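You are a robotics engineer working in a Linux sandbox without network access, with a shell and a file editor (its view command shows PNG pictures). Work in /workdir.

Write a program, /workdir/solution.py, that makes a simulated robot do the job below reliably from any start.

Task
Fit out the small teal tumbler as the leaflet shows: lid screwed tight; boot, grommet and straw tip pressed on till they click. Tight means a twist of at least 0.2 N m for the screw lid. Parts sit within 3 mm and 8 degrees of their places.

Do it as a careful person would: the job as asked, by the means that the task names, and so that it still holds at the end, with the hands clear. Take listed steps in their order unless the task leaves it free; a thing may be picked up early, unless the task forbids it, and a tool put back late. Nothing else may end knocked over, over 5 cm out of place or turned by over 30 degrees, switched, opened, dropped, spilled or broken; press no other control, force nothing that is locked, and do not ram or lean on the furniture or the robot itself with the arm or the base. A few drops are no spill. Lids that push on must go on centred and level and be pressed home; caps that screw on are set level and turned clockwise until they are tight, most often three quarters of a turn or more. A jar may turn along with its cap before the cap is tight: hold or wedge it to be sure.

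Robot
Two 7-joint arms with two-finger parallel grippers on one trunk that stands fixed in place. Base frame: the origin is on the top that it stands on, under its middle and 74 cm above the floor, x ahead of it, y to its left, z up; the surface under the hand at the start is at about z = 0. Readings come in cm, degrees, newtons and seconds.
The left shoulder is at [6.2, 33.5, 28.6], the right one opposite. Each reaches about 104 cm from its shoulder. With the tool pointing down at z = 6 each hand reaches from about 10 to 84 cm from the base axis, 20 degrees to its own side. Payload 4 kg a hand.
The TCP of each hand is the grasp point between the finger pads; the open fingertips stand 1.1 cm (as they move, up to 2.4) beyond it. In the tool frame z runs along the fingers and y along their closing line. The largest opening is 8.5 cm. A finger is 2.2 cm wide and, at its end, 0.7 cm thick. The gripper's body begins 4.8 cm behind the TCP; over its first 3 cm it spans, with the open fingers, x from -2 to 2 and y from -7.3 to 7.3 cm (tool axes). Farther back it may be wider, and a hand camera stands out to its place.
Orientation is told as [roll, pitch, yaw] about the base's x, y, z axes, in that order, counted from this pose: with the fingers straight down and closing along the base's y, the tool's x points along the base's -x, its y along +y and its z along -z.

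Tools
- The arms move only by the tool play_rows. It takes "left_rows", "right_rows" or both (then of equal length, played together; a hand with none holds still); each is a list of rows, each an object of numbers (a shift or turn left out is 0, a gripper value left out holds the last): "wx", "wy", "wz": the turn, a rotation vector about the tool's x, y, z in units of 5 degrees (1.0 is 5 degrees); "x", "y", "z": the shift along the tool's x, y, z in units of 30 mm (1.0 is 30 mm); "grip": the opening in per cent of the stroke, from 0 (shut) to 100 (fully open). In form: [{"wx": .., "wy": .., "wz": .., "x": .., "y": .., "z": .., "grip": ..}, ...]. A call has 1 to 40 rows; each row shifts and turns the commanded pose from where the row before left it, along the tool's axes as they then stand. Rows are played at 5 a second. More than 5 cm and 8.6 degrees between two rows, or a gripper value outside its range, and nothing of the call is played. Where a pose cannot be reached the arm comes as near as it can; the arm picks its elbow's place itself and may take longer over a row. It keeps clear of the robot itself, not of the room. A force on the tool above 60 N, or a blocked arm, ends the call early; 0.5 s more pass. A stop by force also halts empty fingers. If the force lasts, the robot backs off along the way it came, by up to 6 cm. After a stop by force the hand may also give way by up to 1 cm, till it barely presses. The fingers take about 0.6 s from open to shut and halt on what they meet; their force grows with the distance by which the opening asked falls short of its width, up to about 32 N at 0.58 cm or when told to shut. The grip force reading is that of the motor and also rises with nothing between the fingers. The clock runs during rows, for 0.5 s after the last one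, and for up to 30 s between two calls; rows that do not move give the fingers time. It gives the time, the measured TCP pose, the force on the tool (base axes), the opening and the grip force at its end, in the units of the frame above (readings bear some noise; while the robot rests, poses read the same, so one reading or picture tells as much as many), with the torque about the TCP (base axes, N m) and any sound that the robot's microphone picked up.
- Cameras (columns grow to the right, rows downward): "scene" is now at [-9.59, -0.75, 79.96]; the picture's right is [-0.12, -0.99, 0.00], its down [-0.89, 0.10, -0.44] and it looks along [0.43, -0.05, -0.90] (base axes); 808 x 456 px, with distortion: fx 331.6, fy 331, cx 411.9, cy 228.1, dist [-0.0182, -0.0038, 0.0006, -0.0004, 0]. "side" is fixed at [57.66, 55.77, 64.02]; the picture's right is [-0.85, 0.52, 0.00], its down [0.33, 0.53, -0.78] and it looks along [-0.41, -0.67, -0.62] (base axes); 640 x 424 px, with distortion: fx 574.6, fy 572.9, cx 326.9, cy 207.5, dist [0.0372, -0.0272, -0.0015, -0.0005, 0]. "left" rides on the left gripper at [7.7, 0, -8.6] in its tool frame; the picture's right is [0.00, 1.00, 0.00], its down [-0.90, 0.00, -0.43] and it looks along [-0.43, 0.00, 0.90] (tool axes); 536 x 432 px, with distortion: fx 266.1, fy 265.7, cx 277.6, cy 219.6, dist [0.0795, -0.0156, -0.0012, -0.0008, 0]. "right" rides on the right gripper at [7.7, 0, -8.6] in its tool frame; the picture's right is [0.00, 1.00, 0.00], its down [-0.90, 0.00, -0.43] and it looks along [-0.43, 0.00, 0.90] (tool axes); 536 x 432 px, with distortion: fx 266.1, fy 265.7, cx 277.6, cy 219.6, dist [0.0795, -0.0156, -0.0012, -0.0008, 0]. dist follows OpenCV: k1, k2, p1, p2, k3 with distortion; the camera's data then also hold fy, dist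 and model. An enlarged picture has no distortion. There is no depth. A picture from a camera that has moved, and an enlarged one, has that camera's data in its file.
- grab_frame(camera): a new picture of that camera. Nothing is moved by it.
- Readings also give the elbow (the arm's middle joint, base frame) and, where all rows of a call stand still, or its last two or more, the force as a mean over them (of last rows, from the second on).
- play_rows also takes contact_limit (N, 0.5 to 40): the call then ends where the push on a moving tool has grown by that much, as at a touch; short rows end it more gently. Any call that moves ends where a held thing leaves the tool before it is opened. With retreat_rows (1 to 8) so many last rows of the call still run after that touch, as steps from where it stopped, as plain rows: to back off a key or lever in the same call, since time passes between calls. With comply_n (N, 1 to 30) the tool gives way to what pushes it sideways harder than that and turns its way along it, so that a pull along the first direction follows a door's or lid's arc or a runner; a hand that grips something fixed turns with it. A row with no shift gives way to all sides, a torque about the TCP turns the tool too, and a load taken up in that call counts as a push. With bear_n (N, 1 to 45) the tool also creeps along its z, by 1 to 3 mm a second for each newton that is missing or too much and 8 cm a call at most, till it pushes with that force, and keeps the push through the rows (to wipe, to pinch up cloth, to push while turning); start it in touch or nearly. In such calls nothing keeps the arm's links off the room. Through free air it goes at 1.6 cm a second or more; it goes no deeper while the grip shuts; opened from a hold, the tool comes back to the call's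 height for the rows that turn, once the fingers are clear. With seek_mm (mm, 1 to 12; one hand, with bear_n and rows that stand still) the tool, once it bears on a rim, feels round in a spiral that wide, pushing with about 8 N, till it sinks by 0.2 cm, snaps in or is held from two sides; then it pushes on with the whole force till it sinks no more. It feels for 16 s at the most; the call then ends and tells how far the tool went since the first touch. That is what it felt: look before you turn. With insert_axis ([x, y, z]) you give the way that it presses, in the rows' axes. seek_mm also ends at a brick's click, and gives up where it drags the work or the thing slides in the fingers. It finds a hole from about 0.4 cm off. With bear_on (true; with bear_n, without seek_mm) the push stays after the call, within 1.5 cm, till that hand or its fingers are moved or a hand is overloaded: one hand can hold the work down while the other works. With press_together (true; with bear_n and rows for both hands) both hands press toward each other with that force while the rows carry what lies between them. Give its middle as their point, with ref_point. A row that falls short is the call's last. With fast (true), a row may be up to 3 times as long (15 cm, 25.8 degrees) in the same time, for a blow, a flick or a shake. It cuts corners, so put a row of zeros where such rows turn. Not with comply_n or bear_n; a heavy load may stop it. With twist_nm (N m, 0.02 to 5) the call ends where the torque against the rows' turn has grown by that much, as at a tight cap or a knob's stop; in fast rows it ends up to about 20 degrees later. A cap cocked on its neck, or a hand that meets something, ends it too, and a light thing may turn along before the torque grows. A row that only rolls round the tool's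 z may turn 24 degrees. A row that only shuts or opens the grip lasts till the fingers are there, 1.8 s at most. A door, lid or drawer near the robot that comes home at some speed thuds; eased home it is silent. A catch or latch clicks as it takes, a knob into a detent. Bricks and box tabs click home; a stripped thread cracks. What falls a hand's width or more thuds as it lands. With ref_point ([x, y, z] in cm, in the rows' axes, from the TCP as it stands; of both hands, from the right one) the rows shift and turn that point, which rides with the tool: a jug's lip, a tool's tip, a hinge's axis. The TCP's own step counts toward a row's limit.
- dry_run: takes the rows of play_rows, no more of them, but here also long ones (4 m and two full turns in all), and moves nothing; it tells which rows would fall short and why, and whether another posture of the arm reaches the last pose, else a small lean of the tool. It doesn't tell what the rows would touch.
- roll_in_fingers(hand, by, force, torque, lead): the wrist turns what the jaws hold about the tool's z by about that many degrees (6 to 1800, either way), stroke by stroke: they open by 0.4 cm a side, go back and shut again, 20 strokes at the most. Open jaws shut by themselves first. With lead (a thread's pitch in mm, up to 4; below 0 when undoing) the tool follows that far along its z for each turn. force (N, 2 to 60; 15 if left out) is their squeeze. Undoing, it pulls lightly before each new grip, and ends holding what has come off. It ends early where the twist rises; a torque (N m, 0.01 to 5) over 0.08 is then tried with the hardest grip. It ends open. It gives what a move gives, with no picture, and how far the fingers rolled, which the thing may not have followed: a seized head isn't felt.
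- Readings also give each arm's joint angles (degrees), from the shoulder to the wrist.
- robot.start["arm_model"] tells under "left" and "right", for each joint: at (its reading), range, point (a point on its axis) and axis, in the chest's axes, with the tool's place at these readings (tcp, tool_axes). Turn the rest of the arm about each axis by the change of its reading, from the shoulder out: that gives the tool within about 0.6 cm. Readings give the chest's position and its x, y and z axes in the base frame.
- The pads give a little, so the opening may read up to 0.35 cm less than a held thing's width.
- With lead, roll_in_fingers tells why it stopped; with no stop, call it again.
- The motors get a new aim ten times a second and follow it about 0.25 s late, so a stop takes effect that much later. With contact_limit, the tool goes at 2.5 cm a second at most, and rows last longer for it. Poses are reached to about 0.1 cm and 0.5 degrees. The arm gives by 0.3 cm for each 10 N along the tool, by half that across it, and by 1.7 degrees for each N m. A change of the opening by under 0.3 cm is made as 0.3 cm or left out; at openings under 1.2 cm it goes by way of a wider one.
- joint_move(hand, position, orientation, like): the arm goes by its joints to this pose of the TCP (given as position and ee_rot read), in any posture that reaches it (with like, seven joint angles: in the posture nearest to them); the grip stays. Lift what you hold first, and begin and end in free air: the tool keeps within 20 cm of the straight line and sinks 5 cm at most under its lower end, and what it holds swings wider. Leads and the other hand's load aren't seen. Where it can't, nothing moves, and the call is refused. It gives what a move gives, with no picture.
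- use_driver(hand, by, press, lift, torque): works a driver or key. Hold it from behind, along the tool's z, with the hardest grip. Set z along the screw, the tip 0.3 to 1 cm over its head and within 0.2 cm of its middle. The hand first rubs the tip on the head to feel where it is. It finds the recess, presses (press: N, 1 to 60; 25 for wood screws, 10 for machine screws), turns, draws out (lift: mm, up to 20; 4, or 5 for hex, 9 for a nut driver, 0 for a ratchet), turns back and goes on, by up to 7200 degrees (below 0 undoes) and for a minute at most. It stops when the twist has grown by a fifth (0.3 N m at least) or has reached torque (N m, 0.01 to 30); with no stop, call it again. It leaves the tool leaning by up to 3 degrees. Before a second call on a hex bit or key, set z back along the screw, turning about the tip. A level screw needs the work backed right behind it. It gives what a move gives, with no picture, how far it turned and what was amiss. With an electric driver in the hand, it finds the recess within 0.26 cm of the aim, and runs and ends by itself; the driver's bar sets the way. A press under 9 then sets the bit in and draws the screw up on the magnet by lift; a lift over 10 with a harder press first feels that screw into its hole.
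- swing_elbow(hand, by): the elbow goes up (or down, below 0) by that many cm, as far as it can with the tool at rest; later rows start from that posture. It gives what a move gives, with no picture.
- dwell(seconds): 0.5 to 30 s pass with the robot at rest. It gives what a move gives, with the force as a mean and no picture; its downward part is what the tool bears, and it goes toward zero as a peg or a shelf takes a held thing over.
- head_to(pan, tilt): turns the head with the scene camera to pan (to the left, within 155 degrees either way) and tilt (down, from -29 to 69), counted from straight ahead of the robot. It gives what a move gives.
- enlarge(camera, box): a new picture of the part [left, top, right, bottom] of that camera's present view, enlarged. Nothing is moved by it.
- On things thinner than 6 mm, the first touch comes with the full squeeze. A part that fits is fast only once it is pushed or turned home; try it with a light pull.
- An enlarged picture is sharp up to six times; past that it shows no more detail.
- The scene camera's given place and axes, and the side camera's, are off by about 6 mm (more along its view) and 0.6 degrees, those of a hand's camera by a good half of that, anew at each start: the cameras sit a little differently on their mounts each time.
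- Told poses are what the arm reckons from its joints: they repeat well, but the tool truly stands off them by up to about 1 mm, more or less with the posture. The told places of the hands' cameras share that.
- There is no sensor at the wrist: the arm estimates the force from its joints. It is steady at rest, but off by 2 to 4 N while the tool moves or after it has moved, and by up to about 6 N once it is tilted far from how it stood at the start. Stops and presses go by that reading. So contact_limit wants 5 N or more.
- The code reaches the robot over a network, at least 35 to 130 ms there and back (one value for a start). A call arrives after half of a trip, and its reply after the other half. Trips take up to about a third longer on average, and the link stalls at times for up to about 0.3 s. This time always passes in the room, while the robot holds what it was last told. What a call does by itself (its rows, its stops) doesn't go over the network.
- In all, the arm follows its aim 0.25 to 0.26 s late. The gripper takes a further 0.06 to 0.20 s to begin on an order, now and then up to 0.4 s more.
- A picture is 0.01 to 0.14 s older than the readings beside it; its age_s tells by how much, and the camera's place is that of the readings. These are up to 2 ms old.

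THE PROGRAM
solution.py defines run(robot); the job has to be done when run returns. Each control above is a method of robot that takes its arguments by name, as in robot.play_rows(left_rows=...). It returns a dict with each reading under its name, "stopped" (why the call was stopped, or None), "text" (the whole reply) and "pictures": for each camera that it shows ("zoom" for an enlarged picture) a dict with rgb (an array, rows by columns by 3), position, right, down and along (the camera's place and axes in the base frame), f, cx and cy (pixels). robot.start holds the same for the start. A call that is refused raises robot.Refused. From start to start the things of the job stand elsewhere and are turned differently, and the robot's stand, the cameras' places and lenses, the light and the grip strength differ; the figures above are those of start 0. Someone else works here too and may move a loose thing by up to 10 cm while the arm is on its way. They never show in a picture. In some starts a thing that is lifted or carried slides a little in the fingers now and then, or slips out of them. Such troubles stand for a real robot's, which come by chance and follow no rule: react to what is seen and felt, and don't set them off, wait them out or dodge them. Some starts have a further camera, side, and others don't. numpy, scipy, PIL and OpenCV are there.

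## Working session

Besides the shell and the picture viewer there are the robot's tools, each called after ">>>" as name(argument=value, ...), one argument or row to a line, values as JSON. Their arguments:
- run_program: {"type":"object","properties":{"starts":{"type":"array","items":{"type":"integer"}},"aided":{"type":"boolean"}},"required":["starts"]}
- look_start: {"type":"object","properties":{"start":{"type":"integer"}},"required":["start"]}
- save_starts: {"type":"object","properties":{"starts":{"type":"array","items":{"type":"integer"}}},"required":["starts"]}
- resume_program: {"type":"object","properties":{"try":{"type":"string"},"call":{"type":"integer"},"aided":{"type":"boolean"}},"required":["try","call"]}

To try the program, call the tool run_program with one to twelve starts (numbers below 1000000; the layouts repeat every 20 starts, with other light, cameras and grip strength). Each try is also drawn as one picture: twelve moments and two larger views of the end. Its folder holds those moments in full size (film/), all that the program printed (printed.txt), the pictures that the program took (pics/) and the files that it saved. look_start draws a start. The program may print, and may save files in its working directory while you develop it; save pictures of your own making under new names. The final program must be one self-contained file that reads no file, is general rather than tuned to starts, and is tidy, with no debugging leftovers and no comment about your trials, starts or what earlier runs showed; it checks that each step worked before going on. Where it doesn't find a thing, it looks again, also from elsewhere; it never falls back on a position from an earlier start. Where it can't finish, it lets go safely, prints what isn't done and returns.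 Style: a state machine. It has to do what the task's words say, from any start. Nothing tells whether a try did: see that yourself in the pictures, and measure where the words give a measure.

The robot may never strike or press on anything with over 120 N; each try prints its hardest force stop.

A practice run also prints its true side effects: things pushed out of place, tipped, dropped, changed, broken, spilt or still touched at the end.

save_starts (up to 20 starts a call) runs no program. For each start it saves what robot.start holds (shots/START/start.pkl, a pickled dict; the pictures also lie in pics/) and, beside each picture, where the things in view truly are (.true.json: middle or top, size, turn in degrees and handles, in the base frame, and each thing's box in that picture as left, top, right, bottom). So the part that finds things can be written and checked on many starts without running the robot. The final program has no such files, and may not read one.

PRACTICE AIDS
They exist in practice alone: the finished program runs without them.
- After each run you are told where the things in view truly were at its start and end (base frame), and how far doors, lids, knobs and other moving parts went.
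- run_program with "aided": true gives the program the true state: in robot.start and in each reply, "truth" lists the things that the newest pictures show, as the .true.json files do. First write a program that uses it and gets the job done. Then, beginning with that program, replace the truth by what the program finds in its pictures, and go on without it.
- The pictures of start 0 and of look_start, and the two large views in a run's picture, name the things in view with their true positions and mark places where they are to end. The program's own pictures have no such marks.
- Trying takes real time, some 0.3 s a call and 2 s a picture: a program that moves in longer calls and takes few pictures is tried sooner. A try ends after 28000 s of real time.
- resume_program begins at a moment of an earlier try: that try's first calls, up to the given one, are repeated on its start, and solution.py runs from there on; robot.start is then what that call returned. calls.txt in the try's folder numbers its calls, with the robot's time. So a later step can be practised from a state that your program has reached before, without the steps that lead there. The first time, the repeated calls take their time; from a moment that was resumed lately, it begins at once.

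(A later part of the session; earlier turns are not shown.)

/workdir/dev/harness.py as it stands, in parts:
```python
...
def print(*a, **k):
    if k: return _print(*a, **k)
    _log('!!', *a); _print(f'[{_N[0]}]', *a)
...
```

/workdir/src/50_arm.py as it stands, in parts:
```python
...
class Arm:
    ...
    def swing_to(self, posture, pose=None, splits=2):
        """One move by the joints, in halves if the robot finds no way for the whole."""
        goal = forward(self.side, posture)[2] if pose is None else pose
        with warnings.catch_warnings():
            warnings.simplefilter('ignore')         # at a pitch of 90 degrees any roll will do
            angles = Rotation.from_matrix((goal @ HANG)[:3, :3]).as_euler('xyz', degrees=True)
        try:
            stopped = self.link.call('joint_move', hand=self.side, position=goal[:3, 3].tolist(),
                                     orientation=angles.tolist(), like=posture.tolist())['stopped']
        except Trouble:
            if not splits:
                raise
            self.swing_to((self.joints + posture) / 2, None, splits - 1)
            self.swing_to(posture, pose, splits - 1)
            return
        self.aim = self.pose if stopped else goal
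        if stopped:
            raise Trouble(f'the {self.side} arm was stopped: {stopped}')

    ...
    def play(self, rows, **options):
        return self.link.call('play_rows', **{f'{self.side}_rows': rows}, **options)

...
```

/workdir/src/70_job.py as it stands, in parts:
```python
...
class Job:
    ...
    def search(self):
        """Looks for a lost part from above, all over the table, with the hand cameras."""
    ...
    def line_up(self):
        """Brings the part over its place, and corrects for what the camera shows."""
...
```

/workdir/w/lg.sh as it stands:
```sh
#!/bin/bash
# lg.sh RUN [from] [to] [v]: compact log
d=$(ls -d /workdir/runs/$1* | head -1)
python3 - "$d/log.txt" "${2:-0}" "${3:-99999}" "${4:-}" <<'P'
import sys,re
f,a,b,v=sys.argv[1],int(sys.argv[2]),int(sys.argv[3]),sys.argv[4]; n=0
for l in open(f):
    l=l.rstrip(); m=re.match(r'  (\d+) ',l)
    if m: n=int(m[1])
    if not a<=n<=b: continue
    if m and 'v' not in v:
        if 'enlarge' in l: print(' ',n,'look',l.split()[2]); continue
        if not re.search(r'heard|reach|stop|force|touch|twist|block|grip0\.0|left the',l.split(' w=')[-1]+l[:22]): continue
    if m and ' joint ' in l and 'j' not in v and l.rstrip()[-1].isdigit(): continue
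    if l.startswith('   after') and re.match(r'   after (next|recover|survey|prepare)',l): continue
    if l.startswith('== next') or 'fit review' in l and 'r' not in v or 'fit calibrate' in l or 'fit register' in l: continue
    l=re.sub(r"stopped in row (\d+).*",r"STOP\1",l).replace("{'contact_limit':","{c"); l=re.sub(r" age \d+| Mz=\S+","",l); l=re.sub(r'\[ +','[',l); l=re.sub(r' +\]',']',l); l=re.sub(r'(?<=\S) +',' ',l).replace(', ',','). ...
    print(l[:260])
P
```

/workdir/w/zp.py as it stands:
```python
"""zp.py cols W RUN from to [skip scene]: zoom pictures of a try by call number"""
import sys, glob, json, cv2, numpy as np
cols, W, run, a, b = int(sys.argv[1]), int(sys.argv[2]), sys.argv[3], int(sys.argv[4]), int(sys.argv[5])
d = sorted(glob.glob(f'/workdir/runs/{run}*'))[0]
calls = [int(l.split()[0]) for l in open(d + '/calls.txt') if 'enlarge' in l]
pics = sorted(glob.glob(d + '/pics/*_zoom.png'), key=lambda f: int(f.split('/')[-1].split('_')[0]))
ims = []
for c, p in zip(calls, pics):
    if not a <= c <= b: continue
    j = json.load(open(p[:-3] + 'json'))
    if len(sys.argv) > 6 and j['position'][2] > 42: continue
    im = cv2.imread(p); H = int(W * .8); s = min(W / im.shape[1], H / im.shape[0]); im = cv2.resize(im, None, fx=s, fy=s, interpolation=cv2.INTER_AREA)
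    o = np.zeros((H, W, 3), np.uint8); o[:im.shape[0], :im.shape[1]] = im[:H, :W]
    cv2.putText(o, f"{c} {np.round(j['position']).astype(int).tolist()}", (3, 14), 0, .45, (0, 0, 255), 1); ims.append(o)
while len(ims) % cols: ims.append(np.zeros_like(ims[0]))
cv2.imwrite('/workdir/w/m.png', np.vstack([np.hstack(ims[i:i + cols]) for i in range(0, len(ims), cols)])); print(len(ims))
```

```bash
cd /workdir; sed -n 120,200p runs/064_start750/calls.txt | tr '\n' ';' | sed 's/ s / /g; s/play_rows/P/g; s/joint_move/J/g; s/enlarge/E/g'; echo; python3 w/zp.py 4 400 064_start750 125 197; w/lg.sh 065_start750 50 108 v | cut -c1-200
```

```text
120 197.1 J;121 198.1 P;122 198.2 E;123 201.3 J;124 203.9 J;125 206.6 J;126 209.2 J;127 211.8 J;128 214.3 J;129 216.9 J;130 217.9 P;131 218.0 E;132 220.8 P;133 221.9 J;134 222.0 E;135 223.1 P;136 224.7 P;137 225.7 P;138 228.1 P;139 229.6 J;140 231.4 J;141 233.3 J;142 234.3 P;143 234.4 E;144 235.9 P;145 236.0 E;146 237.1 P;147 238.1 P;148 239.1 P;149 241.1 P;150 242.3 P;151 243.7 P;152 246.0 J;153 247.0 P;154 247.1 E;155 248.5 P;156 248.6 E;157 249.7 P;158 250.7 P;159 251.7 P;160 253.9 P;161 255.3 P;162 256.2 P;163 257.2 P;164 258.2 P;165 259.4 P;166 261.0 P;167 262.8 J;168 264.2 P;169 264.2 E;170 267.3 J;171 268.1 P;172 268.2 E;173 271.2 P;174 272.5 J;175 272.6 E;176 273.7 P;177 275.4 P;178 277.1 P;179 279.5 P;180 282.0 J;181 283.3 J;182 284.2 P;183 284.4 E;184 285.5 P;185 285.6 E;186 287.0 P;187 288.0 P;188 289.0 P;189 290.2 P;190 291.6 P;191 292.8 P;192 294.2 P;193 295.3 J;194 296.3 P;195 296.4 E;196 297.3 P;197 298.1 P;198 300.5 J;199 303.1 J;200 305.4 J;
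12
  50 l grip7.4 t=88.3 p=[33.97,45.0,47.02] r=[-0.1,-0.1,179.9] F=[1.0,-1.0,0.6] w=7.33 T[38.4,0.5,14.2]/34
  54 enlarge left [189,139,367,283]
     fit see_hold score 0.63 shown 0.97 step [0.4 -0.01 0.35] [0. -0.13 0.62]
     fit see_hold score 0.64 shown 0.97 step [0.4 -0.01 0.35] [-0.15 -0.13 0.62]
     fit see_hold score 0.28 shown 0.99 step [0.29 -0.11 1.18] [-1.24 -22.81 3.16]
     fit see_hold score 0.67 shown 1.00 step [0.57 -0.16 -1.05] [-2.55 8.82 1.77]
     fit see_hold score 0.14 shown 0.60 step [0.06 -0.24 -0.31] [-4.03 7.68 2.88]
     fit see_hold score 0.27 shown 0.65 step [0.29 0. -0.11] [-1.57 -15.86 2.18]
  55 l n2 t=98.9 p=[42.28,4.54,22.47] r=[-27.2,-21.2,-79.7] F=[1.6,-0.2,-0.5] w=7.33 T[38.4,0.5,14.2]/34
  56 l n7 t=100.9 p=[41.07,3.34,19.95] r=[-27.2,-21.2,-79.7] F=[0.3,-0.2,0.3] w=7.33 T[38.4,0.5,14.2]/34 {c 8}
  57 l grip0.0 t=102.6 p=[41.1,3.34,19.97] r=[-27.2,-21.3,-79.7] F=[0.7,-0.2,-0.3] w=5.17 T[38.4,0.5,14.2]/34
  58 r grip7.3 t=103.5 p=[38.61,-0.51,14.15] r=[-64.1,56.2,-134.9] F=[1.5,-0.8,-0.6] w=7.28 T[38.4,0.5,14.2]/34
  59 r n6 t=105.3 p=[40.84,-5.91,15.57] r=[-64.1,56.2,-134.9] F=[0.4,0.3,1.9] w=7.28 T[38.4,0.5,14.2]/34
   after hand_over cpu 3.9: tumbler at [38.55 0.67 14.42] err [0.15 0.17 0.22] tilt 33.9/34
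== line_up tumbler [59]
  64 l n2 t=116.8 p=[26.82,-1.99,19.96] r=[0.1,-0.2,-164.7] F=[2.0,-0.8,-1.0] w=5.17 T[26.7,-2.0,13.0]/0
  65 enlarge left [145,139,410,352]
     fit see_hold score 0.55 shown 0.97 step [0.19 -0.06 0.02] [0.12 -0.16 -0.01]
     fit see_hold score 0.67 shown 0.97 step [0.02 -0.04 0.22] [-0.36 -1.26 0.06]
     fit cup_shift score 0.80 shown 0.57 step [0.08 0.13 -0.] [-0. 0. -0.]
     held tumbler at [26.7 -2.08 13.13] err [0. -0.08 0.13] tilt 1.3/0 | top boot at [26.9 -1.91 1.27] err [0.1 -0.01 -0.03] tilt 0.0/0
  66 l n3 t=118.2 p=[27.11,-1.76,16.91] r=[0.1,-0.2,-164.8] F=[1.0,0.5,-0.7] w=5.17 T[27.0,-1.8,9.9]/0
  67 enlarge left [223,142,330,228]
     fit cup_shift score 0.85 shown 0.53 step [-0.04 -0.04 -0.] [-0. 0.01 -0.]
     held tumbler at [26.99 -1.85 10.08] err [-0.01 -0.05 0.18] tilt 1.3/0 | top boot at [26.86 -1.94 1.27] err [0.06 -0.04 -0.03] tilt 0.0/0
   after line_up cpu 0.5: tumbler at [26.99 -1.85 10.08] err [-0.01 -0.05 0.18] tilt 1.3/0
== insert tumbler [67]
  68 l n2 t=119.4 p=[27.04,-1.77,16.62] r=[0.1,-0.2,-164.8] F=[2.2,-1.2,1.2] w=5.17 T[26.9,-1.8,9.6]/0
  69 l n2 t=120.4 p=[27.08,-1.79,16.37] r=[0.1,-0.2,-164.8] F=[0.3,0.1,0.4] w=5.17 T[27.0,-1.9,9.4]/0
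  70 l n2 t=121.4 p=[27.09,-1.82,16.11] r=[0.1,-0.2,-164.8] F=[0.1,0.1,0.0] w=5.17 T[27.0,-1.9,9.1]/0
  71 l n9 t=123.2 p=[27.07,-1.86,15.63] r=[0.1,-0.3,-164.8] F=[2.6,-1.1,0.4] w=5.17 T[26.9,-1.9,8.6]/0 {c 6.0} STOP6
  72 l n6 t=124.4 p=[27.14,-1.86,15.56] r=[0.1,-0.3,-164.8] F=[1.5,0.3,0.6] w=5.17 T[27.0,-1.9,8.6]/0 {c 6.0} STOP3
!! tumbler: it catches on the way in
  73 l n4 t=125.8 p=[27.11,-1.75,17.75] r=[-0.3,0.3,-164.8] F=[0.1,-0.9,-0.5] w=5.17 T[27.0,-1.8,10.8]/1
   after insert cpu 0.0: tumbler at [27.04 -1.78 10.92] err [0.04 0.02 0.12] tilt 0.8/1
== line_up tumbler [73]
  75 l n2 t=128.0 p=[27.08,-1.81,20.23] r=[0.1,0.1,-164.8] F=[1.3,0.0,-2.1] w=5.17 T[27.0,-1.9,13.2]/1
  76 enlarge left [149,142,405,348]
     fit see_hold score 0.66 shown 0.97 step [-0.07 0.01 -0.] [0.01 -0.05 0.01]
     fit see_hold score 0.61 shown 0.97 step [-0.19 0.02 0.31] [0.31 1.96 -0.01]
     fit cup_shift score 0.76 shown 0.57 step [0.26 0.01 -0.] [-0. 0. 0.]
     held tumbler at [26.92 -1.92 13.4] err [-0.08 -0.02 0.2] tilt 1.1/1 | top boot at [27.12 -1.93 1.27] err [0.02 -0.03 -0.03] tilt 0.0/0
  77 l n3 t=129.7 p=[27.39,-1.73,16.96] r=[0.1,0.1,-164.8] F=[0.2,-1.0,-2.3] w=5.17 T[27.3,-1.8,10.0]/1
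  78 enlarge left [223,143,330,230]
     fit cup_shift score 0.82 shown 0.52 step [-0.02 -0.01 0.] [-0. 0.01 -0.]
     held tumbler at [27.23 -1.84 10.13] err [-0.07 -0.04 0.13] tilt 1.1/1 | top boot at [27.1 -1.94 1.27] err [0. -0.04 -0.03] tilt 0.0/0
   after line_up cpu 0.4: tumbler at [27.23 -1.84 10.13] err [-0.07 -0.04 0.13] tilt 1.1/1
== insert tumbler [78]
  79 l n2 t=130.9 p=[27.31,-1.83,16.57] r=[0.1,0.1,-164.8] F=[2.1,0.3,0.0] w=5.17 T[27.2,-1.9,9.6]/1
  80 l n2 t=131.9 p=[27.2,-1.73,16.35] r=[0.1,0.1,-164.8] F=[1.3,-0.4,-1.6] w=5.17 T[27.1,-1.8,9.4]/1
  81 l n2 t=132.9 p=[27.19,-1.82,16.11] r=[0.1,0.1,-164.8] F=[0.1,0.3,-0.5] w=5.17 T[27.1,-1.9,9.1]/1
  82 l n9 t=134.8 p=[27.2,-1.87,15.62] r=[0.1,0.1,-164.8] F=[1.7,0.8,0.2] w=5.17 T[27.1,-1.9,8.6]/1 {c 6.0} STOP6
  83 l n6 t=136.0 p=[27.24,-1.8,15.6] r=[0.1,0.2,-164.8] F=[1.0,-0.1,-1.9] w=5.17 T[27.2,-1.9,8.6]/1 {c 6.0} STOP3
!! tumbler: it catches on the way in
  84 l n4 t=137.4 p=[27.23,-1.85,17.73] r=[0.0,-0.3,-164.8] F=[1.5,-0.6,-1.1] w=5.17 T[27.1,-1.9,10.8]/0
   after insert cpu 0.0: tumbler at [27.02 -1.96 10.9] err [-0.08 -0.06 0.1] tilt 1.5/0
== line_up tumbler [84]
  87 l n2 t=143.3 p=[27.09,-1.64,20.21] r=[-0.1,0.1,-105.0] F=[1.6,0.4,-2.7] w=5.17 T[27.0,-1.7,13.2]/1
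  88 enlarge left [150,142,407,349]
     fit see_hold score 0.74 shown 0.96 step [-0.03 0.04 -0.01] [0.35 0.24 -0.01]
     fit see_hold score 0.68 shown 0.96 step [0.03 0.04 -0.09] [-0. 1.2 -0.19]
     fit cup_shift score 0.77 shown 0.55 step [0.13 0.08 0.] [-0. 0. 0.]
     held tumbler at [27.09 -1.84 13.39] err [-0.01 -0.14 0.19] tilt 0.8/1 | top boot at [27.23 -1.85 1.27] err [0.03 0.05 -0.03] tilt 0.0/0
  89 l n3 t=144.7 p=[27.24,-1.55,16.89] r=[-0.1,0.1,-105.1] F=[1.2,-0.2,-1.0] w=5.17 T[27.2,-1.7,9.9]/1
  90 enlarge left [225,144,332,230]
     fit cup_shift score 0.82 shown 0.52 step [0. -0.02 0.] [-0.01 0. -0.]
     held tumbler at [27.24 -1.75 10.07] err [0.04 -0.05 0.17] tilt 0.8/1 | top boot at [27.24 -1.88 1.27] err [0.04 0.02 -0.03] tilt 0.0/0
   after line_up cpu 0.4: tumbler at [27.24 -1.75 10.07] err [0.04 -0.05 0.17] tilt 0.8/1
== insert tumbler [90]
  91 l n2 t=145.9 p=[27.35,-1.41,16.6] r=[-0.1,0.1,-105.0] F=[1.3,-1.1,-1.3] w=5.17 T[27.3,-1.5,9.6]/1
  92 l n2 t=146.9 p=[27.33,-1.52,16.38] r=[-0.1,0.1,-105.0] F=[0.2,0.0,-1.6] w=5.17 T[27.3,-1.6,9.4]/1
  93 l n2 t=147.9 p=[27.31,-1.41,16.13] r=[-0.1,0.1,-105.0] F=[2.0,1.0,-0.9] w=5.17 T[27.3,-1.5,9.1]/1
  94 l n9 t=149.4 p=[27.29,-1.41,15.88] r=[-0.2,0.0,-105.0] F=[0.7,-0.7,-2.0] w=5.17 T[27.2,-1.4,8.9]/2 {c 6.0} STOP5
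  95 l n7 t=150.6 p=[27.29,-1.41,15.88] r=[-0.1,0.0,-105.0] F=[0.9,0.3,-0.2] w=5.17 T[27.3,-1.4,8.9]/2 {c 6.0} STOP3
!! tumbler: it catches on the way in
  96 l n3 t=151.8 p=[27.25,-1.49,17.74] r=[-0.1,0.0,-104.6] F=[0.5,-0.9,-2.2] w=5.17 T[27.3,-1.4,10.8]/2
   after insert cpu 0.0: tumbler at [27.25 -1.7 10.92] err [-0.05 -0.3 0.12] tilt 0.9/2
== line_up tumbler [96]
  99 l n2 t=158.3 p=[27.57,-1.85,20.2] r=[0.2,0.2,-179.9] F=[1.2,0.4,-3.5] w=5.17 T[27.6,-1.9,13.2]/3
  100 enlarge left [149,141,407,350]
     fit see_hold score 0.62 shown 0.97 step [0.06 -0.07 0.] [-0.04 1.73 0.11]
     fit see_hold score 0.66 shown 0.97 step [0.13 -0.08 -0.07] [0.36 2.83 0.41]
     fit see_hold score 0.47 shown 0.95 step [-0.34 0.12 0.46] [0.33 -22.43 -0.77]
     fit see_hold score 0.45 shown 0.98 step [0.44 0.03 0.16] [-0.19 -13.21 -0.67]
     fit see_hold score 0.18 shown 0.79 step [-0.91 -0.21 0.54] [0.17 -8.99 1.68]
     fit see_hold score 0.44 shown 0.95 step [0.01 -0.12 0.53] [-2.43 15.89 -4.19]
     fit cup_shift score 0.74 shown 0.49 step [0.09 0.07 0.] [0. 0. 0.]
     held tumbler at [27.61 -1.87 13.37] err [0.01 0.03 0.17] tilt 1.0/3 | top boot at [27.33 -1.81 1.27] err [0.03 -0.01 -0.03] tilt 0.0/0
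  101 l n3 t=159.9 p=[27.21,-1.8,16.94] r=[0.2,0.1,-179.8] F=[1.0,0.0,-0.1] w=5.17 T[27.3,-1.8,10.0]/2
  102 enlarge left [223,139,330,225]
     fit cup_shift score 0.80 shown 0.52 step [-0.04 -0.01 0.] [-0. 0.01 0.]
     held tumbler at [27.24 -1.82 10.11] err [-0.06 -0.02 0.11] tilt 0.9/2 | top boot at [27.29 -1.82 1.27] err [-0.01 -0.02 -0.03] tilt 0.0/0
   after line_up cpu 0.6: tumbler at [27.24 -1.82 10.11] err [-0.06 -0.02 0.11] tilt 0.9/2
== insert tumbler [102]
  103 l n2 t=161.1 p=[27.21,-1.96,16.59] r=[0.2,0.1,-179.8] F=[1.4,0.7,-1.0] w=5.17 T[27.3,-2.0,9.6]/2
  104 l n2 t=162.1 p=[27.12,-1.95,16.34] r=[0.2,0.1,-179.8] F=[0.6,-0.6,-1.5] w=5.17 T[27.2,-2.0,9.4]/2
  105 l n2 t=163.1 p=[27.16,-1.97,16.09] r=[0.2,0.1,-179.8] F=[0.4,0.9,-0.1] w=5.17 T[27.2,-2.0,9.1]/2
  106 l n9 t=164.8 p=[27.16,-1.95,15.61] r=[0.1,0.1,-179.8] F=[0.5,-0.1,0.9] w=5.17 T[27.2,-2.0,8.7]/2 {c 6.0} STOP6
  107 l n6 t=166.2 p=[27.15,-1.97,15.6] r=[0.2,0.1,-179.8] F=[0.9,1.2,1.4] w=5.17 T[27.2,-2.0,8.6]/2 {c 6.0} STOP4
!! tumbler: it catches on the way in
  108 l n4 t=167.6 p=[27.22,-1.95,17.73] r=[-0.3,-0.3,-179.8] F=[2.0,-0.7,-1.5] w=5.17 T[27.3,-1.9,10.7]/2
   after insert cpu 0.0: tumbler at [27.2 -1.91 10.9] err [-0.1 -0.01 0.2] tilt 0.6/2
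!! Not done: tumbler,handle,seal,lid,grommet,straw,daisy,tip
```

View /workdir/w/m.png

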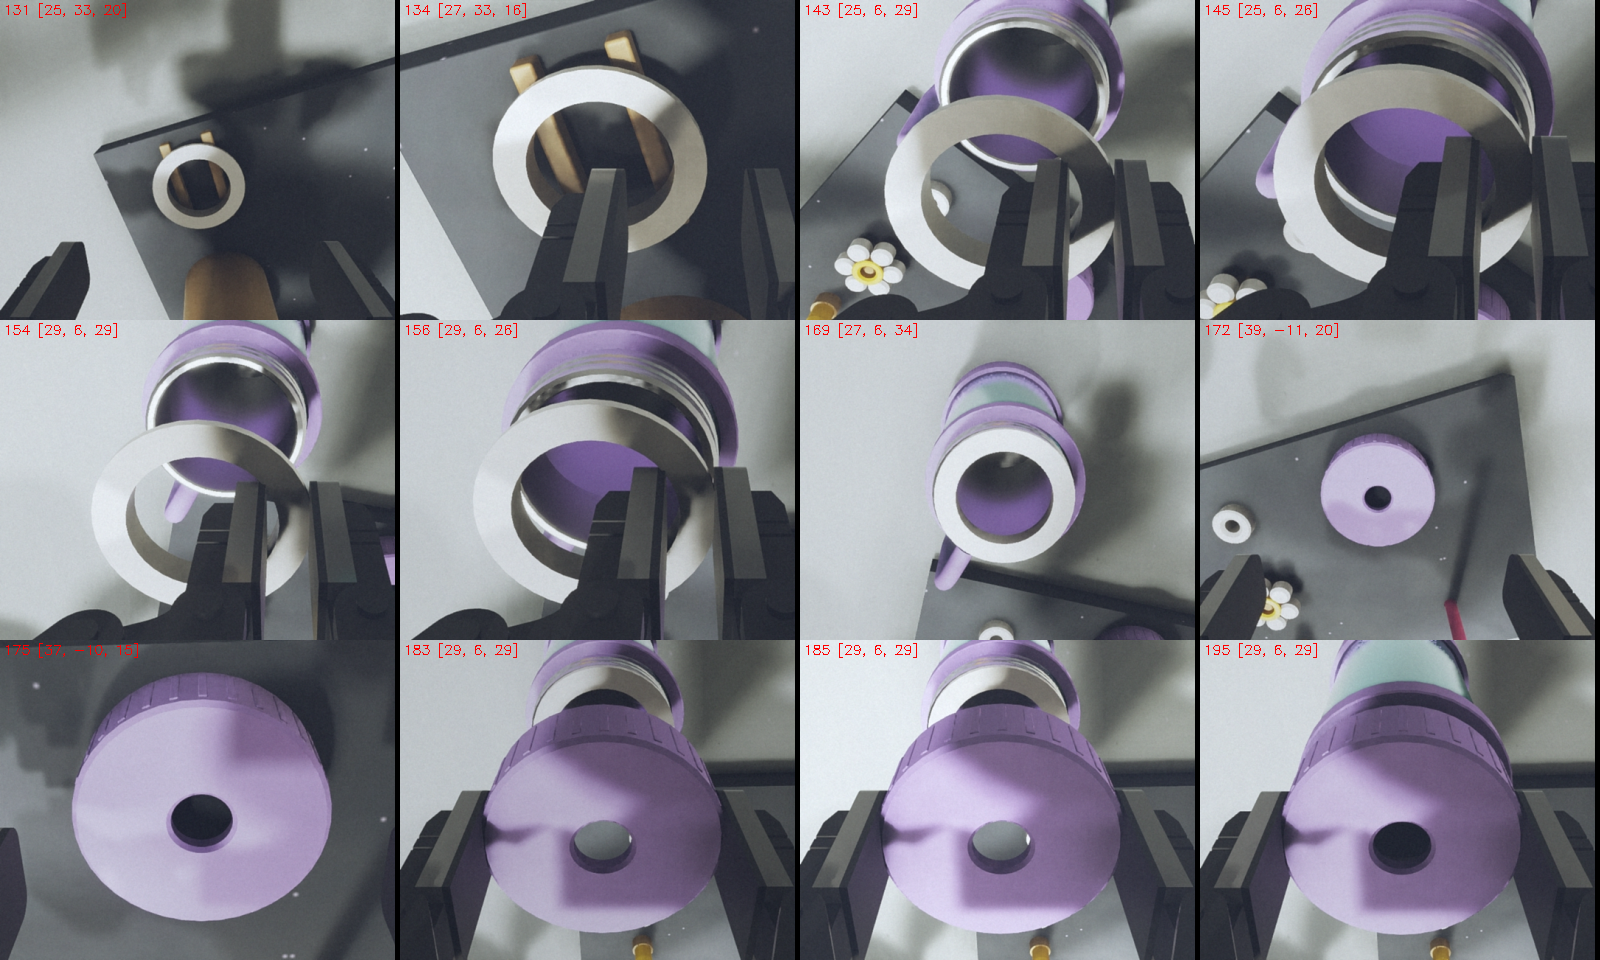

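```bash
cd /workdir; cat > w/ins.py <<'P'
import re,glob,sys,numpy as np,collections
name=sys.argv[1]; out=[]
for f in sorted(glob.glob('/workdir/runs/0[456]*/log.txt')):
    T=open(f).read()
    for m in re.finditer(r'(     held '+name+r' [^\n]*)\n   after line_up[^\n]*\n== insert '+name+r' \[(\d+)\]\n(.*?)   after insert',T,re.S):
        held,n,body=m.groups()
        e=[np.array(x.split(),float) for x in re.findall(r'err \[([^\]]*)\]',held)]
        if len(e)<2: continue
        tilt=re.search(r'tilt ([\d.]+)/(\d+)',held).groups()
        rows=[]
        for l in body.split('\n'):
            if 'catches' in l or 'grip' in l: break
            mm=re.search(r'F=\[([^\]]*)\].*?T\[([^\]]*)\]/(\d+)',l)
            if mm: rows.append((float(mm[2].split(',')[2]),int(mm[3]),'stopped' in l,float(mm[1].split(',')[2]),'heard' in l,np.array(mm[2].split(','),float)))
        if not rows: continue
        out.append((f.split('/')[-2],int(n),'catches' in body,e[0]-e[1],tilt,rows))
print(len(out),sum(o[2] for o in out))
np.set_printoptions(precision=2,suppress=True,linewidth=200)
E=np.array([o[3] for o in out]); print('err mean',E.mean(0),'std',E.std(0))
for o in out:
    if o[2]: print(o[0],o[1],o[3],o[4],[f"{r[0]}{'*'*r[2]}" for r in o[5]][2:],o[5][-1][1])
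print(collections.Counter(tuple(r[0] for r in o[5] if r[2])[:2] for o in out if not o[2]).most_common(25))
print(collections.Counter(o[5][-1][0] for o in out if not o[2]).most_common(25))
P
python3 w/ins.py tumbler; python3 w/ins.py lid; sed -n 1,196p src/42_things.py | grep -n "def make_parts" -A62
```

```text
97 9
err mean [-0.06  0.02  0.22] std [0.09 0.11 0.17]
043_start469 65 [-0.04 -0.17  0.21] ('1.1', '1') ['9.1', '8.6*', '8.6*'] 1
051_start531 67 [-0.02  0.11  0.16] ('0.6', '2') ['9.1', '8.6*', '8.6*'] 2
052_start544 91 [-0.01  0.11  0.26] ('0.5', '0') ['9.0', '8.7*', '8.7*'] 0
054_start572 67 [-0.08 -0.05  0.15] ('1.3', '0') ['9.2', '8.7*', '8.7*'] 0
060_start669 65 [ 0.04 -0.01  0.17] ('0.4', '1') ['9.1', '8.6*', '8.6*'] 1
065_start750 67 [-0.07 -0.01  0.21] ('1.3', '0') ['9.1', '8.6*', '8.6*'] 0
065_start750 78 [-0.07  0.    0.16] ('1.1', '1') ['9.1', '8.6*', '8.6*'] 1
065_start750 90 [ 0.   -0.07  0.2 ] ('0.8', '1') ['9.1', '8.9*', '8.9*'] 2
065_start750 102 [-0.05  0.    0.14] ('0.9', '2') ['9.1', '8.7*', '8.6*'] 2
[((6.9, 6.9), 71), ((8.7, 6.9), 8), ((8.6, 6.9), 7), ((8.5, 6.9), 1), ((8.7, 8.7), 1)]
[(6.8, 67), (6.7, 21)]
88 5
err mean [-0.01 -0.   -0.01] std [0.05 0.05 0.05]
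041_start435 199 [-0.05 -0.03 -0.02] ('0.5', '0') ['14.7', '14.0', '13.9*'] 0
041_start435 210 [ 0.02  0.06 -0.02] ('0.4', '0') ['14.7', '14.2', '13.8*', '13.7*'] 6
048_start495 371 [-0.09 -0.03 -0.1 ] ('0.5', '0') ['14.7', '14.0', '13.9*', '13.9*'] 0
060_start665 175 [ 0.    0.   -0.05] ('0.8', '0') ['14.7', '14.0', '13.9*'] 0
060_start665 186 [-0.03 -0.06 -0.02] ('0.5', '0') ['14.7', '14.0', '13.9*'] 1
[((13.3, 13.3), 50), ((13.4, 13.4), 15), ((13.3, 13.4), 7), ((13.8, 13.4), 4), ((13.4, 13.3), 3), ((13.8, 13.3), 1), ((13.9, 13.4), 1), ((13.5, 13.4), 1), ((13.9, 13.8), 1)]
[(13.3, 54), (13.4, 28), (13.8, 1)]
115:def make_parts():
116-    """The parts in the leaflet's order."""
117-    across_ring = (-30, -15, 0, 15, 30, 150, 165, 180, 195, 210)
118-    across_petals = range(0, 360, 60)
119-    flange = functools.partial(Grasp, 2.1, flattens=True)
120-    petal = Lathe((0, .09), (.47, .09), (.62, .24), (.62, .86), (.47, 1.01), (0, 1.01))
121-    petals = [petal.moved(turn('z', angle) @ shift(1.32)) for angle in across_petals]
122-    hub = Lathe((.57, 0), (.84, 0), (.9, .06), (.9, 1.04), (.84, 1.1), (.57, 1.1), (.45, .98), (.45, .12))
123-    return [
124-        Part('boot', 'purple',
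125-             [Lathe((0, 0), (3.15, 0), (3.27, .12), (3.27, 2.55), (3.07, 2.55), (2.95, 2.43), (2.95, .4), (0, .4))],
126-             [rod(3.25, 0, 2.6)], rests=lying(0, 180, 25, 90), seat=0., soft=True,
127-             grasps=[Grasp(6.4, 1.5, .6, (0, 20, 180), fits=(0, 20)), Grasp(6.4, 1.3, .6, (90,), cost=1)]),
128-        Part('tumbler', 'teal',
129-             [Lathe((0, 0), (2.7, 0), (2.9, .2), (2.9, 10.6), (0, 10.6)),
130-              Lathe((2.25, 10.6), (2.56, 10.6), (2.56, 12.58), (2.44, 12.7), (2.25, 12.7))],
131-             [rod(2.88, 0, 10.7), rod(2.58, 10.7, 12.7)], rests=lying(90, 0, 180), seat=.4, click=2.2,
132-             grasps=[Grasp(5.15, 11.7, .8, (0,), fits=(0,), margin=2.2), Grasp(5.7, 1.2, .8, (180,), margin=2.)]
133-             + [Grasp(5.7, height, reach, (70, 90, 110), cost=abs(height - 6) / 2 + (1 - reach))
134-                for height in (3, 4.5, 6, 7.5) for reach in (1., .5)]),
135-        Part('handle', 'purple',
136-             [Lathe((2.74, 0), (3.12, 0), (3.12, .68), (2.64, .68), (2.64, .1))]
137-             + tube(.39, (3.1, 0, .34), (4.8, 0, .34), (5.47, 0, -.3), (5.47, 0, -4.15), (4.69, 0, -5.75)),
138-             [rod(3.12, 0, .65), rod(.4, -5.9, .7, 5.4), rod(.7, -.05, .7, 4.1)],
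139-             rests=[(180, 0), (-37, 0), (90, 60), (90, -60)], period=360, stand=8.6, seat=11.1, slant=8.,
140-             grasps=[Grasp(6.2, .33, .65, (0, 20, 40, 160, 180), fits=(0, 20), spins=across_ring, margin=1.5),
141-                     Grasp(6.2, .33, .15, range(0, 181, 15), margin=1.3, cost=1),
142-                     Grasp(.7, .33, .15, (0, 20, 40, 140, 160, 180), aside=2.8, cost=4)]),
143-        Part('seal', 'white',
144-             [Lathe((1.79, 0), (2., 0), (2.15, .15), (2.15, .62), (2.59, .62), (2.59, .85), (1.79, .85))],
145-             [rod(2.58, 0, .85)], rests=lying(0, 180, 25, 155), stand=2.52, seat=12.5,
146-             grasps=[Grasp(1.1, .6, .22, (0, 15, 30), fits=(0, 15), aside=2., margin=1.4),
147-                     Grasp(1.1, .45, .25, (150, 165, 180), aside=2., margin=1.4)]),
148-        Part('lid', 'purple',
149-             [Lathe((2.62, 0), (2.98, 0), (2.98, 1.78), (2.86, 1.9), (.81, 1.9), (.71, 1.8), (.71, 1.5), (2.62, 1.5))],
150-             [rod(2.95, 0, 1.9)], rests=lying(0, 30, 180, 150, 90), seat=11.9,
151-             grasps=[Grasp(5.85, 1.1, .5, (0, 15, 30, 60, 90, 120, 150, 180), fits=(0, 15, 30)),
152-                     Grasp(5.85, 1.3, .2, (0, 15, 30), fits=(0, 15, 30), cost=1)]),
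153-        Part('grommet', 'white',
154-             [Lathe((.43, 0), (.54, 0), (.64, .1), (.64, .61), (1.1, .61), (1.1, 1.43), (1., 1.53), (.63, 1.53),
155-                    (.43, 1.33))],
156-             [rod(1.08, .6, 1.53), rod(.63, 0, .6)], rests=lying(0, 51, 180, 90, 130), stand=1.2, seat=13.2,
157-             click=.85, soft=True,
158-             grasps=[flange(1.1, .35, (0, 15), fits=(0, 15), ahead=.45, margin=1.4),
159-                     flange(1.1, .1, (0, 15, 30), fits=(0, 15, 30), ahead=.45, margin=1.2, cost=2.5),
160-                     Grasp(1.25, .3, .25, (150, 165, 180), ahead=.4, margin=1.4),
161-                     flange(1.05, .35, range(45, 181, 15), ahead=.55, margin=1.2, cost=1)]),
162-        Part('straw', 'pink',
163-             [Lathe((.29, 0), (.33, 0), (.4, .07), (.4, 17.73), (.33, 17.8), (.29, 17.8))],
164-             [rod(.4, 0, 17.8)], rests=lying(90, 78), stand=.2, seat=1.2,
165-             grasps=[Grasp(.8, 16.3, .9, (0,), fits=(0,), margin=1.8), Grasp(.8, 1.5, .9, (180,), margin=1.8)]
166-             + [Grasp(.8, height, .25, (70, 90, 110), cost=abs(height - 11) / 6)
167-                for height in (1.3, 3, 5, 8, 11, 13, 16.5)]),
168-        Part('daisy', 'white',
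169-             petals + [hub],
170-             [rod(1.85, 0, 1.1)], rests=[(0, 0), (25, 0), (25, 30), (50, 30), (90, 30)], period=60, stand=2.6,
171-             seat=14.7, reversible=True, soft=True,
172-             grasps=[Grasp(3.5, .55, .6, (0, 20), fits=(0, 20), spins=across_petals),
173-                     Grasp(3.5, .55, .35, (0, 20, 45, 90), fits=(0, 20), spins=across_petals, cost=.7),
174-                     Grasp(3.5, .55, .2, (20, 35, 50), fits=(20, 35), spins=across_petals, ahead=.6, cost=2)]),
175-        Part('tip', 'yellow',
176-             [Lathe((.42, 0), (.65, 0), (.65, 1.), (.52, 2.62), (.27, 2.62), (.27, 1.), (.42, 1.))],
177-             [rod(.65, 0, 2.62)], rests=lying(0, 90, 180), stand=2.6, seat=18., click=0., soft=True,
```

```bash
cd /workdir; grep -A14 "== insert lid \[175\]" runs/060_start665/log.txt | cut -c1-190;  grep -A8 "== insert lid \[371\]" runs/048_start495/log.txt | cut -c1-190
cat > w/exp.py <<'P'
def show(tag, r, side):
    T = {t['name']: t for t in r.get('truth') or []}
    print(tag, r[side + '_position'], r[side + '_force'], *[f"{T[n]['centre']}/{T[n]['tilt']}/{T[n].get('turn', T[n].get('yaw'))}" for n in ('silicone boot', 'small teal tumbler', 'screw lid') if n in T], (r.get('stopped') or '')[:60],
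          [l for l in r['text'].split('\n') if 'heard' in l])
def run(robot):
    r = robot.start
    side = min(('left', 'right'), key=lambda s: r[s + '_position'][2])
    play = lambda rows, **k: getattr(robot, 'play_rows')(**{side + '_rows': rows}, **k)
    show('start', r, side)
    for k in range(12):
        r = play([{'z': .04}, {'z': 0.}]); show('push', r, side)
        if r[side + '_force'][2] > 25: break
P
cp w/exp.py solution.py
```

```text
== insert lid [175]
  176 r n3 t=281.0 p=[23.55, -3.25, 16.78] r=[0.1, 0.1, -30.3] F=[0.5, -3.0, 0.7] Mz=-0.11 w=5.97 T[23.7, -3.3, 15.2]/0 T[23.7, -3.3, 6.8]/0  
  177 r n2 t=282.1 p=[23.57, -3.24, 16.51] r=[0.1, 0.1, -30.3] F=[-0.2, -3.2, 0.8] Mz=-0.09 w=5.97 T[23.7, -3.3, 14.9]/0 T[23.7, -3.3, 6.8]/0  
  178 r n2 t=283.1 p=[23.56, -3.25, 16.33] r=[0.1, 0.1, -30.3] F=[0.7, -1.6, 0.7] Mz=-0.09 w=5.97 T[23.7, -3.3, 14.7]/0 T[23.7, -3.3, 6.8]/0  
  179 r n3 t=284.3 p=[23.54, -3.16, 15.59] r=[0.1, 0.2, -30.2] F=[0.2, -2.1, 1.4] Mz=-0.07 w=5.97 T[23.7, -3.2, 14.0]/0 T[23.7, -3.3, 6.8]/0 {'contact_limit': 6.0} 
  180 r n10 t=285.6 p=[23.59, -3.19, 15.5] r=[0.0, 0.1, -30.3] F=[0.6, -2.6, 1.5] Mz=-0.07 w=5.97 T[23.7, -3.2, 13.9]/0 T[23.7, -3.3, 6.8]/0 {'contact_limit': 6.0} stopped in row 3 (right ha
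!! lid: it catches on the way in
  181 r n4 t=287.0 p=[23.44, -3.16, 17.92] r=[0.0, 0.1, -29.8] F=[-0.6, -2.6, -0.1] Mz=-0.13 w=5.97 T[23.6, -3.2, 16.3]/0 T[23.7, -3.3, 6.8]/0  
   after insert cpu 0.0: lid at [23.52 -3.11 16.33] err [-0.08  0.09  0.03] tilt 0.9/0 age 0
== line_up lid [181]
  182 r joint t=289.5 p=[23.57, -3.26, 20.42] r=[0.5, -0.5, -0.4] F=[-0.7, -1.3, -0.8] Mz=-0.14 w=5.97 T[23.7, -3.2, 18.8]/1 T[23.7, -3.3, 6.8]/0  
  183 r n2 t=290.5 p=[23.58, -3.24, 20.41] r=[0.0, 0.0, 0.2] F=[0.7, -1.6, 0.3] Mz=-0.1 w=5.97 T[23.7, -3.2, 18.8]/0 T[23.7, -3.3, 6.8]/0  
  184 enlarge right [167, 163, 395, 346]
     fit see_hold score 0.81 shown 0.98 step [-0.02  0.04  0.01] [-0.21 -0.1  -0.01]
     fit see_hold score 0.79 shown 0.98 step [-0.04  0.04  0.04] [-0.28 -0.43 -0.09]
== insert lid [371]
  372 r n3 t=646.0 p=[33.66, 1.93, 17.14] r=[-0.3, -14.6, 165.2] F=[-2.6, -2.2, 2.2] Mz=-0.05 w=5.88 T[33.3, 1.9, 15.2]/0 T[33.2, 1.8, 6.8]/0  
  373 r n2 t=647.0 p=[33.63, 1.86, 16.91] r=[-0.4, -14.6, 165.2] F=[-1.1, -1.6, 2.7] Mz=0.11 w=5.88 T[33.2, 1.9, 14.9]/0 T[33.2, 1.8, 6.8]/0  
  374 r n2 t=648.0 p=[33.62, 1.85, 16.71] r=[-0.3, -14.6, 165.2] F=[-1.5, -1.6, 2.6] Mz=0.08 w=5.88 T[33.2, 1.9, 14.7]/0 T[33.2, 1.8, 6.8]/0  
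  375 r n3 t=649.2 p=[33.61, 1.94, 16.01] r=[-0.3, -14.6, 165.2] F=[-1.3, -1.4, 2.1] Mz=0.02 w=5.88 T[33.2, 2.0, 14.0]/0 T[33.2, 1.8, 6.8]/0 {'contact_limit': 6.0} 
  376 r n10 t=650.5 p=[33.61, 1.9, 15.86] r=[-0.3, -14.6, 165.2] F=[-1.6, -1.5, 1.7] Mz=0.0 w=5.88 T[33.2, 1.9, 13.9]/0 T[33.2, 1.8, 6.8]/0 {'contact_limit': 6.0} stopped in row 4 (right han
  377 r n9 t=651.8 p=[33.62, 1.89, 15.84] r=[-0.3, -14.6, 165.2] F=[-1.8, -1.4, 2.1] Mz=0.01 w=5.88 T[33.2, 1.9, 13.9]/0 T[33.2, 1.9, 6.8]/0 {'contact_limit': 6.0} stopped in row 4 (right ha
!! lid: it catches on the way in
  378 r n4 t=653.2 p=[33.56, 1.99, 18.34] r=[-0.4, -14.6, 165.2] F=[-2.8, -0.2, -0.2] Mz=-0.17 w=5.88 T[33.2, 2.0, 16.3]/0 T[33.2, 1.8, 6.8]/0  
```

>>> resume_program(
  try="065_start750",
  call=72,
  aided=true,
)

```text
start 750: the program ran to its end; ended at 136 s after 12 calls; force stops 0; side effects: kt cup is still touched; picture: runs/066_start750/film.png
truly, at the start (base frame, cm): silicone boot middle [26.8, -1.9, 1.3], turned -110.0 degrees; ring handle middle [27.4, 15.8, 5.9], turned -73.0 degrees; seal ring middle [25.0, 25.5, 2.9], turned -73.0 degrees; drinking straw middle [34.9, -27.5, 9.1], turned -104.0 degrees; daisy topper middle [25.3, -20.5, 3.2], turned -104.0 degrees; small teal tumbler middle [34.8, 22.2, 4.6], turned -177.0 degrees; screw lid middle [35.1, -17.4, 2.8], turned 74.0 degrees; straw grommet middle [26.6, -15.1, 2.0], turned -104.0 degrees; straw tip middle [24.0, -25.8, 3.9], turned -104.0 degrees; tumbler leaflet middle [59.3, -9.8, 13.3], turned -83.0 degrees; lid parts board middle [31.1, -21.9, 1.7], turned -104.0 degrees; cup parts board middle [32.0, 21.1, 4.6], turned -73.0 degrees; mica tub middle [66.5, -62.0, 3.5], turned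 -75.0 degrees
truly, at the end (base frame, cm): silicone boot middle [27.1, -1.9, 1.3], turned -111.0 degrees; ring handle middle [27.4, 15.8, 5.9], turned -73.0 degrees; seal ring middle [25.0, 25.5, 2.9], turned -73.0 degrees; drinking straw middle [34.9, -27.5, 9.1], turned -104.0 degrees; daisy topper middle [25.3, -20.5, 3.2], turned -104.0 degrees; small teal tumbler middle [27.1, -1.9, 7.2], turned -165.0 degrees; screw lid middle [35.1, -17.4, 2.8], turned 74.0 degrees; straw grommet middle [26.6, -15.1, 2.0], turned -104.0 degrees; straw tip middle [24.0, -25.8, 3.9], turned -104.0 degrees; lid parts board middle [31.1, -21.9, 1.7], turned -104.0 degrees; cup parts board middle [32.0, 21.1, 4.6], turned -73.0 degrees; tumbler leaflet middle [59.3, -9.8, 13.3], turned -83.0 degrees
start [27.15, -1.87, 15.57] [1.5, 0.3, 0.6] [27.0, -1.9, 1.3]/0/-111.0 [27.0, -1.9, 8.6]/0/-165.0 [35.1, -17.4, 2.8]/0/74.0 stopped in row 3 (left hand): the force on the tool changed  []
push [27.13, -1.84, 15.44] [-0.5, -2.0, 0.1] [27.1, -1.9, 1.3]/0/-111.0 [27.0, -1.9, 8.5]/0/-165.0 [35.1, -17.4, 2.8]/0/74.0  []
push [27.12, -1.83, 15.32] [-0.2, -0.5, 0.4] [27.1, -1.9, 1.3]/0/-111.0 [27.0, -1.9, 8.3]/0/-165.0 [35.1, -17.4, 2.8]/0/74.0  []
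push [27.15, -1.85, 15.24] [0.5, -0.8, 0.1] [27.1, -1.9, 1.3]/0/-111.0 [27.0, -1.9, 8.3]/0/-165.0 [35.1, -17.4, 2.8]/0/74.0  []
push [27.14, -1.84, 15.08] [0.0, -0.5, -0.9] [27.1, -1.9, 1.3]/0/-111.0 [27.0, -1.9, 8.1]/0/-165.0 [35.1, -17.4, 2.8]/0/74.0  []
push [27.15, -1.85, 14.94] [0.0, 0.3, -1.6] [27.1, -1.9, 1.3]/0/-111.0 [27.0, -1.9, 8.0]/0/-165.0 [35.1, -17.4, 2.8]/0/74.0  []
push [27.16, -1.85, 14.89] [0.5, 0.3, -1.5] [27.1, -1.9, 1.3]/0/-111.0 [27.0, -1.9, 7.9]/0/-165.0 [35.1, -17.4, 2.8]/0/74.0  []
push [27.14, -1.86, 14.71] [1.0, -0.5, 0.4] [27.1, -1.9, 1.3]/0/-111.0 [27.0, -1.9, 7.7]/0/-165.0 [35.1, -17.4, 2.8]/0/74.0  []
push [27.15, -1.88, 14.65] [1.1, -0.4, 0.4] [27.1, -1.9, 1.3]/0/-111.0 [27.0, -1.9, 7.7]/0/-165.0 [35.1, -17.4, 2.8]/0/74.0  []
push [27.14, -1.84, 14.46] [1.1, 0.1, 0.2] [27.1, -1.9, 1.3]/0/-111.0 [27.0, -1.9, 7.5]/0/-165.0 [35.1, -17.4, 2.8]/0/74.0  []
push [27.15, -1.85, 14.41] [1.0, 0.6, 0.5] [27.1, -1.9, 1.3]/0/-111.0 [27.1, -1.9, 7.4]/0/-165.0 [35.1, -17.4, 2.8]/0/74.0  []
push [27.14, -1.86, 14.24] [-0.6, -1.1, 0.3] [27.1, -1.9, 1.3]/0/-111.0 [27.1, -1.9, 7.2]/0/-165.0 [35.1, -17.4, 2.8]/0/74.0  []
push [27.15, -1.87, 14.19] [-0.4, -1.6, -0.1] [27.1, -1.9, 1.3]/0/-111.0 [27.1, -1.9, 7.2]/0/-165.0 [35.1, -17.4, 2.8]/0/74.0  []
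```

>>> resume_program(
  try="064_start750",
  call=191,
  aided=true,
)

```text
start 750: the program ran to its end; ended at 305 s after 12 calls; force stops 0; side effects: kt lid is still touched; picture: runs/067_start750/film.png
truly, at the start (base frame, cm): silicone boot middle [26.8, -1.9, 1.3], turned -110.0 degrees; ring handle middle [27.4, 15.8, 5.9], turned -73.0 degrees; seal ring middle [25.0, 25.5, 2.9], turned -73.0 degrees; drinking straw middle [34.9, -27.5, 9.1], turned -104.0 degrees; daisy topper middle [25.3, -20.5, 3.2], turned -104.0 degrees; small teal tumbler middle [34.8, 22.2, 4.6], turned -177.0 degrees; screw lid middle [35.1, -17.4, 2.8], turned 74.0 degrees; straw grommet middle [26.6, -15.1, 2.0], turned -104.0 degrees; straw tip middle [24.0, -25.8, 3.9], turned -104.0 degrees; tumbler leaflet middle [59.3, -9.8, 13.3], turned -83.0 degrees; lid parts board middle [31.1, -21.9, 1.7], turned -104.0 degrees; cup parts board middle [32.0, 21.1, 4.6], turned -73.0 degrees; mica tub middle [66.5, -62.0, 3.5], turned -75.0 degrees
truly, at the end (base frame, cm): silicone boot middle [27.1, -1.7, 1.3], turned -112.0 degrees; ring handle middle [26.4, -3.0, 8.4], turned -120.0 degrees; seal ring middle [27.1, -1.6, 12.9], turned -73.0 degrees; drinking straw middle [34.9, -27.5, 9.1], turned -104.0 degrees; daisy topper middle [25.3, -20.5, 3.2], turned -104.0 degrees; small teal tumbler middle [27.1, -1.7, 6.7], turned -120.0 degrees; screw lid middle [27.1, -1.6, 13.3], turned 75.0 degrees; straw grommet middle [26.6, -15.1, 2.0], turned -104.0 degrees; straw tip middle [24.0, -25.8, 3.9], turned -104.0 degrees; lid parts board middle [31.1, -21.9, 1.7], turned -104.0 degrees; cup parts board middle [32.1, 21.1, 4.6], turned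 -73.0 degrees; tumbler leaflet middle [59.3, -9.8, 13.3], turned -83.0 degrees
start [26.99, -1.85, 15.32] [-1.2, 0.2, -2.5] [27.0, -1.9, 1.7]/1/-112.0 [27.0, -1.8, 7.2]/1/-120.0 [27.0, -1.8, 13.7]/1/75.0 stopped in row 3 (right hand): the force on the tool changed []
push [26.99, -1.85, 15.24] [-1.3, 0.5, -2.4] [26.9, -1.9, 1.6]/1/-112.0 [27.0, -1.8, 7.1]/1/-120.0 [27.0, -1.8, 13.7]/1/75.0  []
push [26.98, -1.84, 15.07] [-0.2, 0.2, -2.1] [26.9, -1.9, 1.5]/1/-112.0 [27.0, -1.8, 6.9]/1/-120.0 [27.0, -1.8, 13.5]/1/75.0  []
push [27.0, -1.86, 15.01] [0.3, 0.4, -2.0] [27.0, -1.9, 1.4]/1/-112.0 [27.0, -1.8, 6.8]/1/-120.0 [27.0, -1.8, 13.4]/1/75.0  []
push [26.99, -1.85, 14.98] [0.0, 0.4, -1.0] [27.0, -1.9, 1.3]/1/-112.0 [27.0, -1.8, 6.8]/1/-120.0 [27.0, -1.8, 13.4]/1/75.0  []
push [27.0, -1.85, 14.98] [-0.3, -0.3, 2.3] [27.0, -1.9, 1.3]/1/-112.0 [27.0, -1.8, 6.8]/1/-120.0 [27.0, -1.8, 13.4]/1/75.0  []
push [27.01, -1.83, 14.97] [-0.5, -0.7, 4.8] [27.0, -1.9, 1.3]/1/-112.0 [27.0, -1.8, 6.8]/1/-120.0 [27.0, -1.7, 13.4]/1/75.0  []
push [27.02, -1.81, 14.96] [-1.0, -1.7, 9.6] [27.0, -1.8, 1.3]/1/-112.0 [27.0, -1.8, 6.8]/1/-120.0 [27.0, -1.7, 13.3]/1/75.0  []
push [27.02, -1.81, 14.92] [-1.3, -1.2, 11.7] [27.0, -1.8, 1.3]/0/-112.0 [27.0, -1.8, 6.8]/0/-120.0 [27.0, -1.7, 13.3]/0/75.0  []
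push [27.05, -1.75, 14.92] [-1.7, -1.6, 14.2] [27.0, -1.8, 1.3]/1/-112.0 [27.0, -1.7, 6.8]/1/-120.0 [27.0, -1.7, 13.3]/1/75.0  []
push [27.07, -1.75, 14.91] [-1.8, -1.7, 16.6] [27.0, -1.8, 1.3]/0/-112.0 [27.0, -1.7, 6.7]/0/-120.0 [27.1, -1.7, 13.3]/0/75.0  []
push [27.05, -1.73, 14.9] [-0.8, -1.5, 18.2] [27.0, -1.7, 1.3]/0/-112.0 [27.0, -1.7, 6.7]/0/-120.0 [27.0, -1.6, 13.3]/0/75.0  []
push [27.07, -1.68, 14.89] [-1.2, -1.9, 18.5] [27.1, -1.7, 1.3]/0/-112.0 [27.1, -1.7, 6.7]/0/-120.0 [27.1, -1.6, 13.3]/1/75.0  []
```

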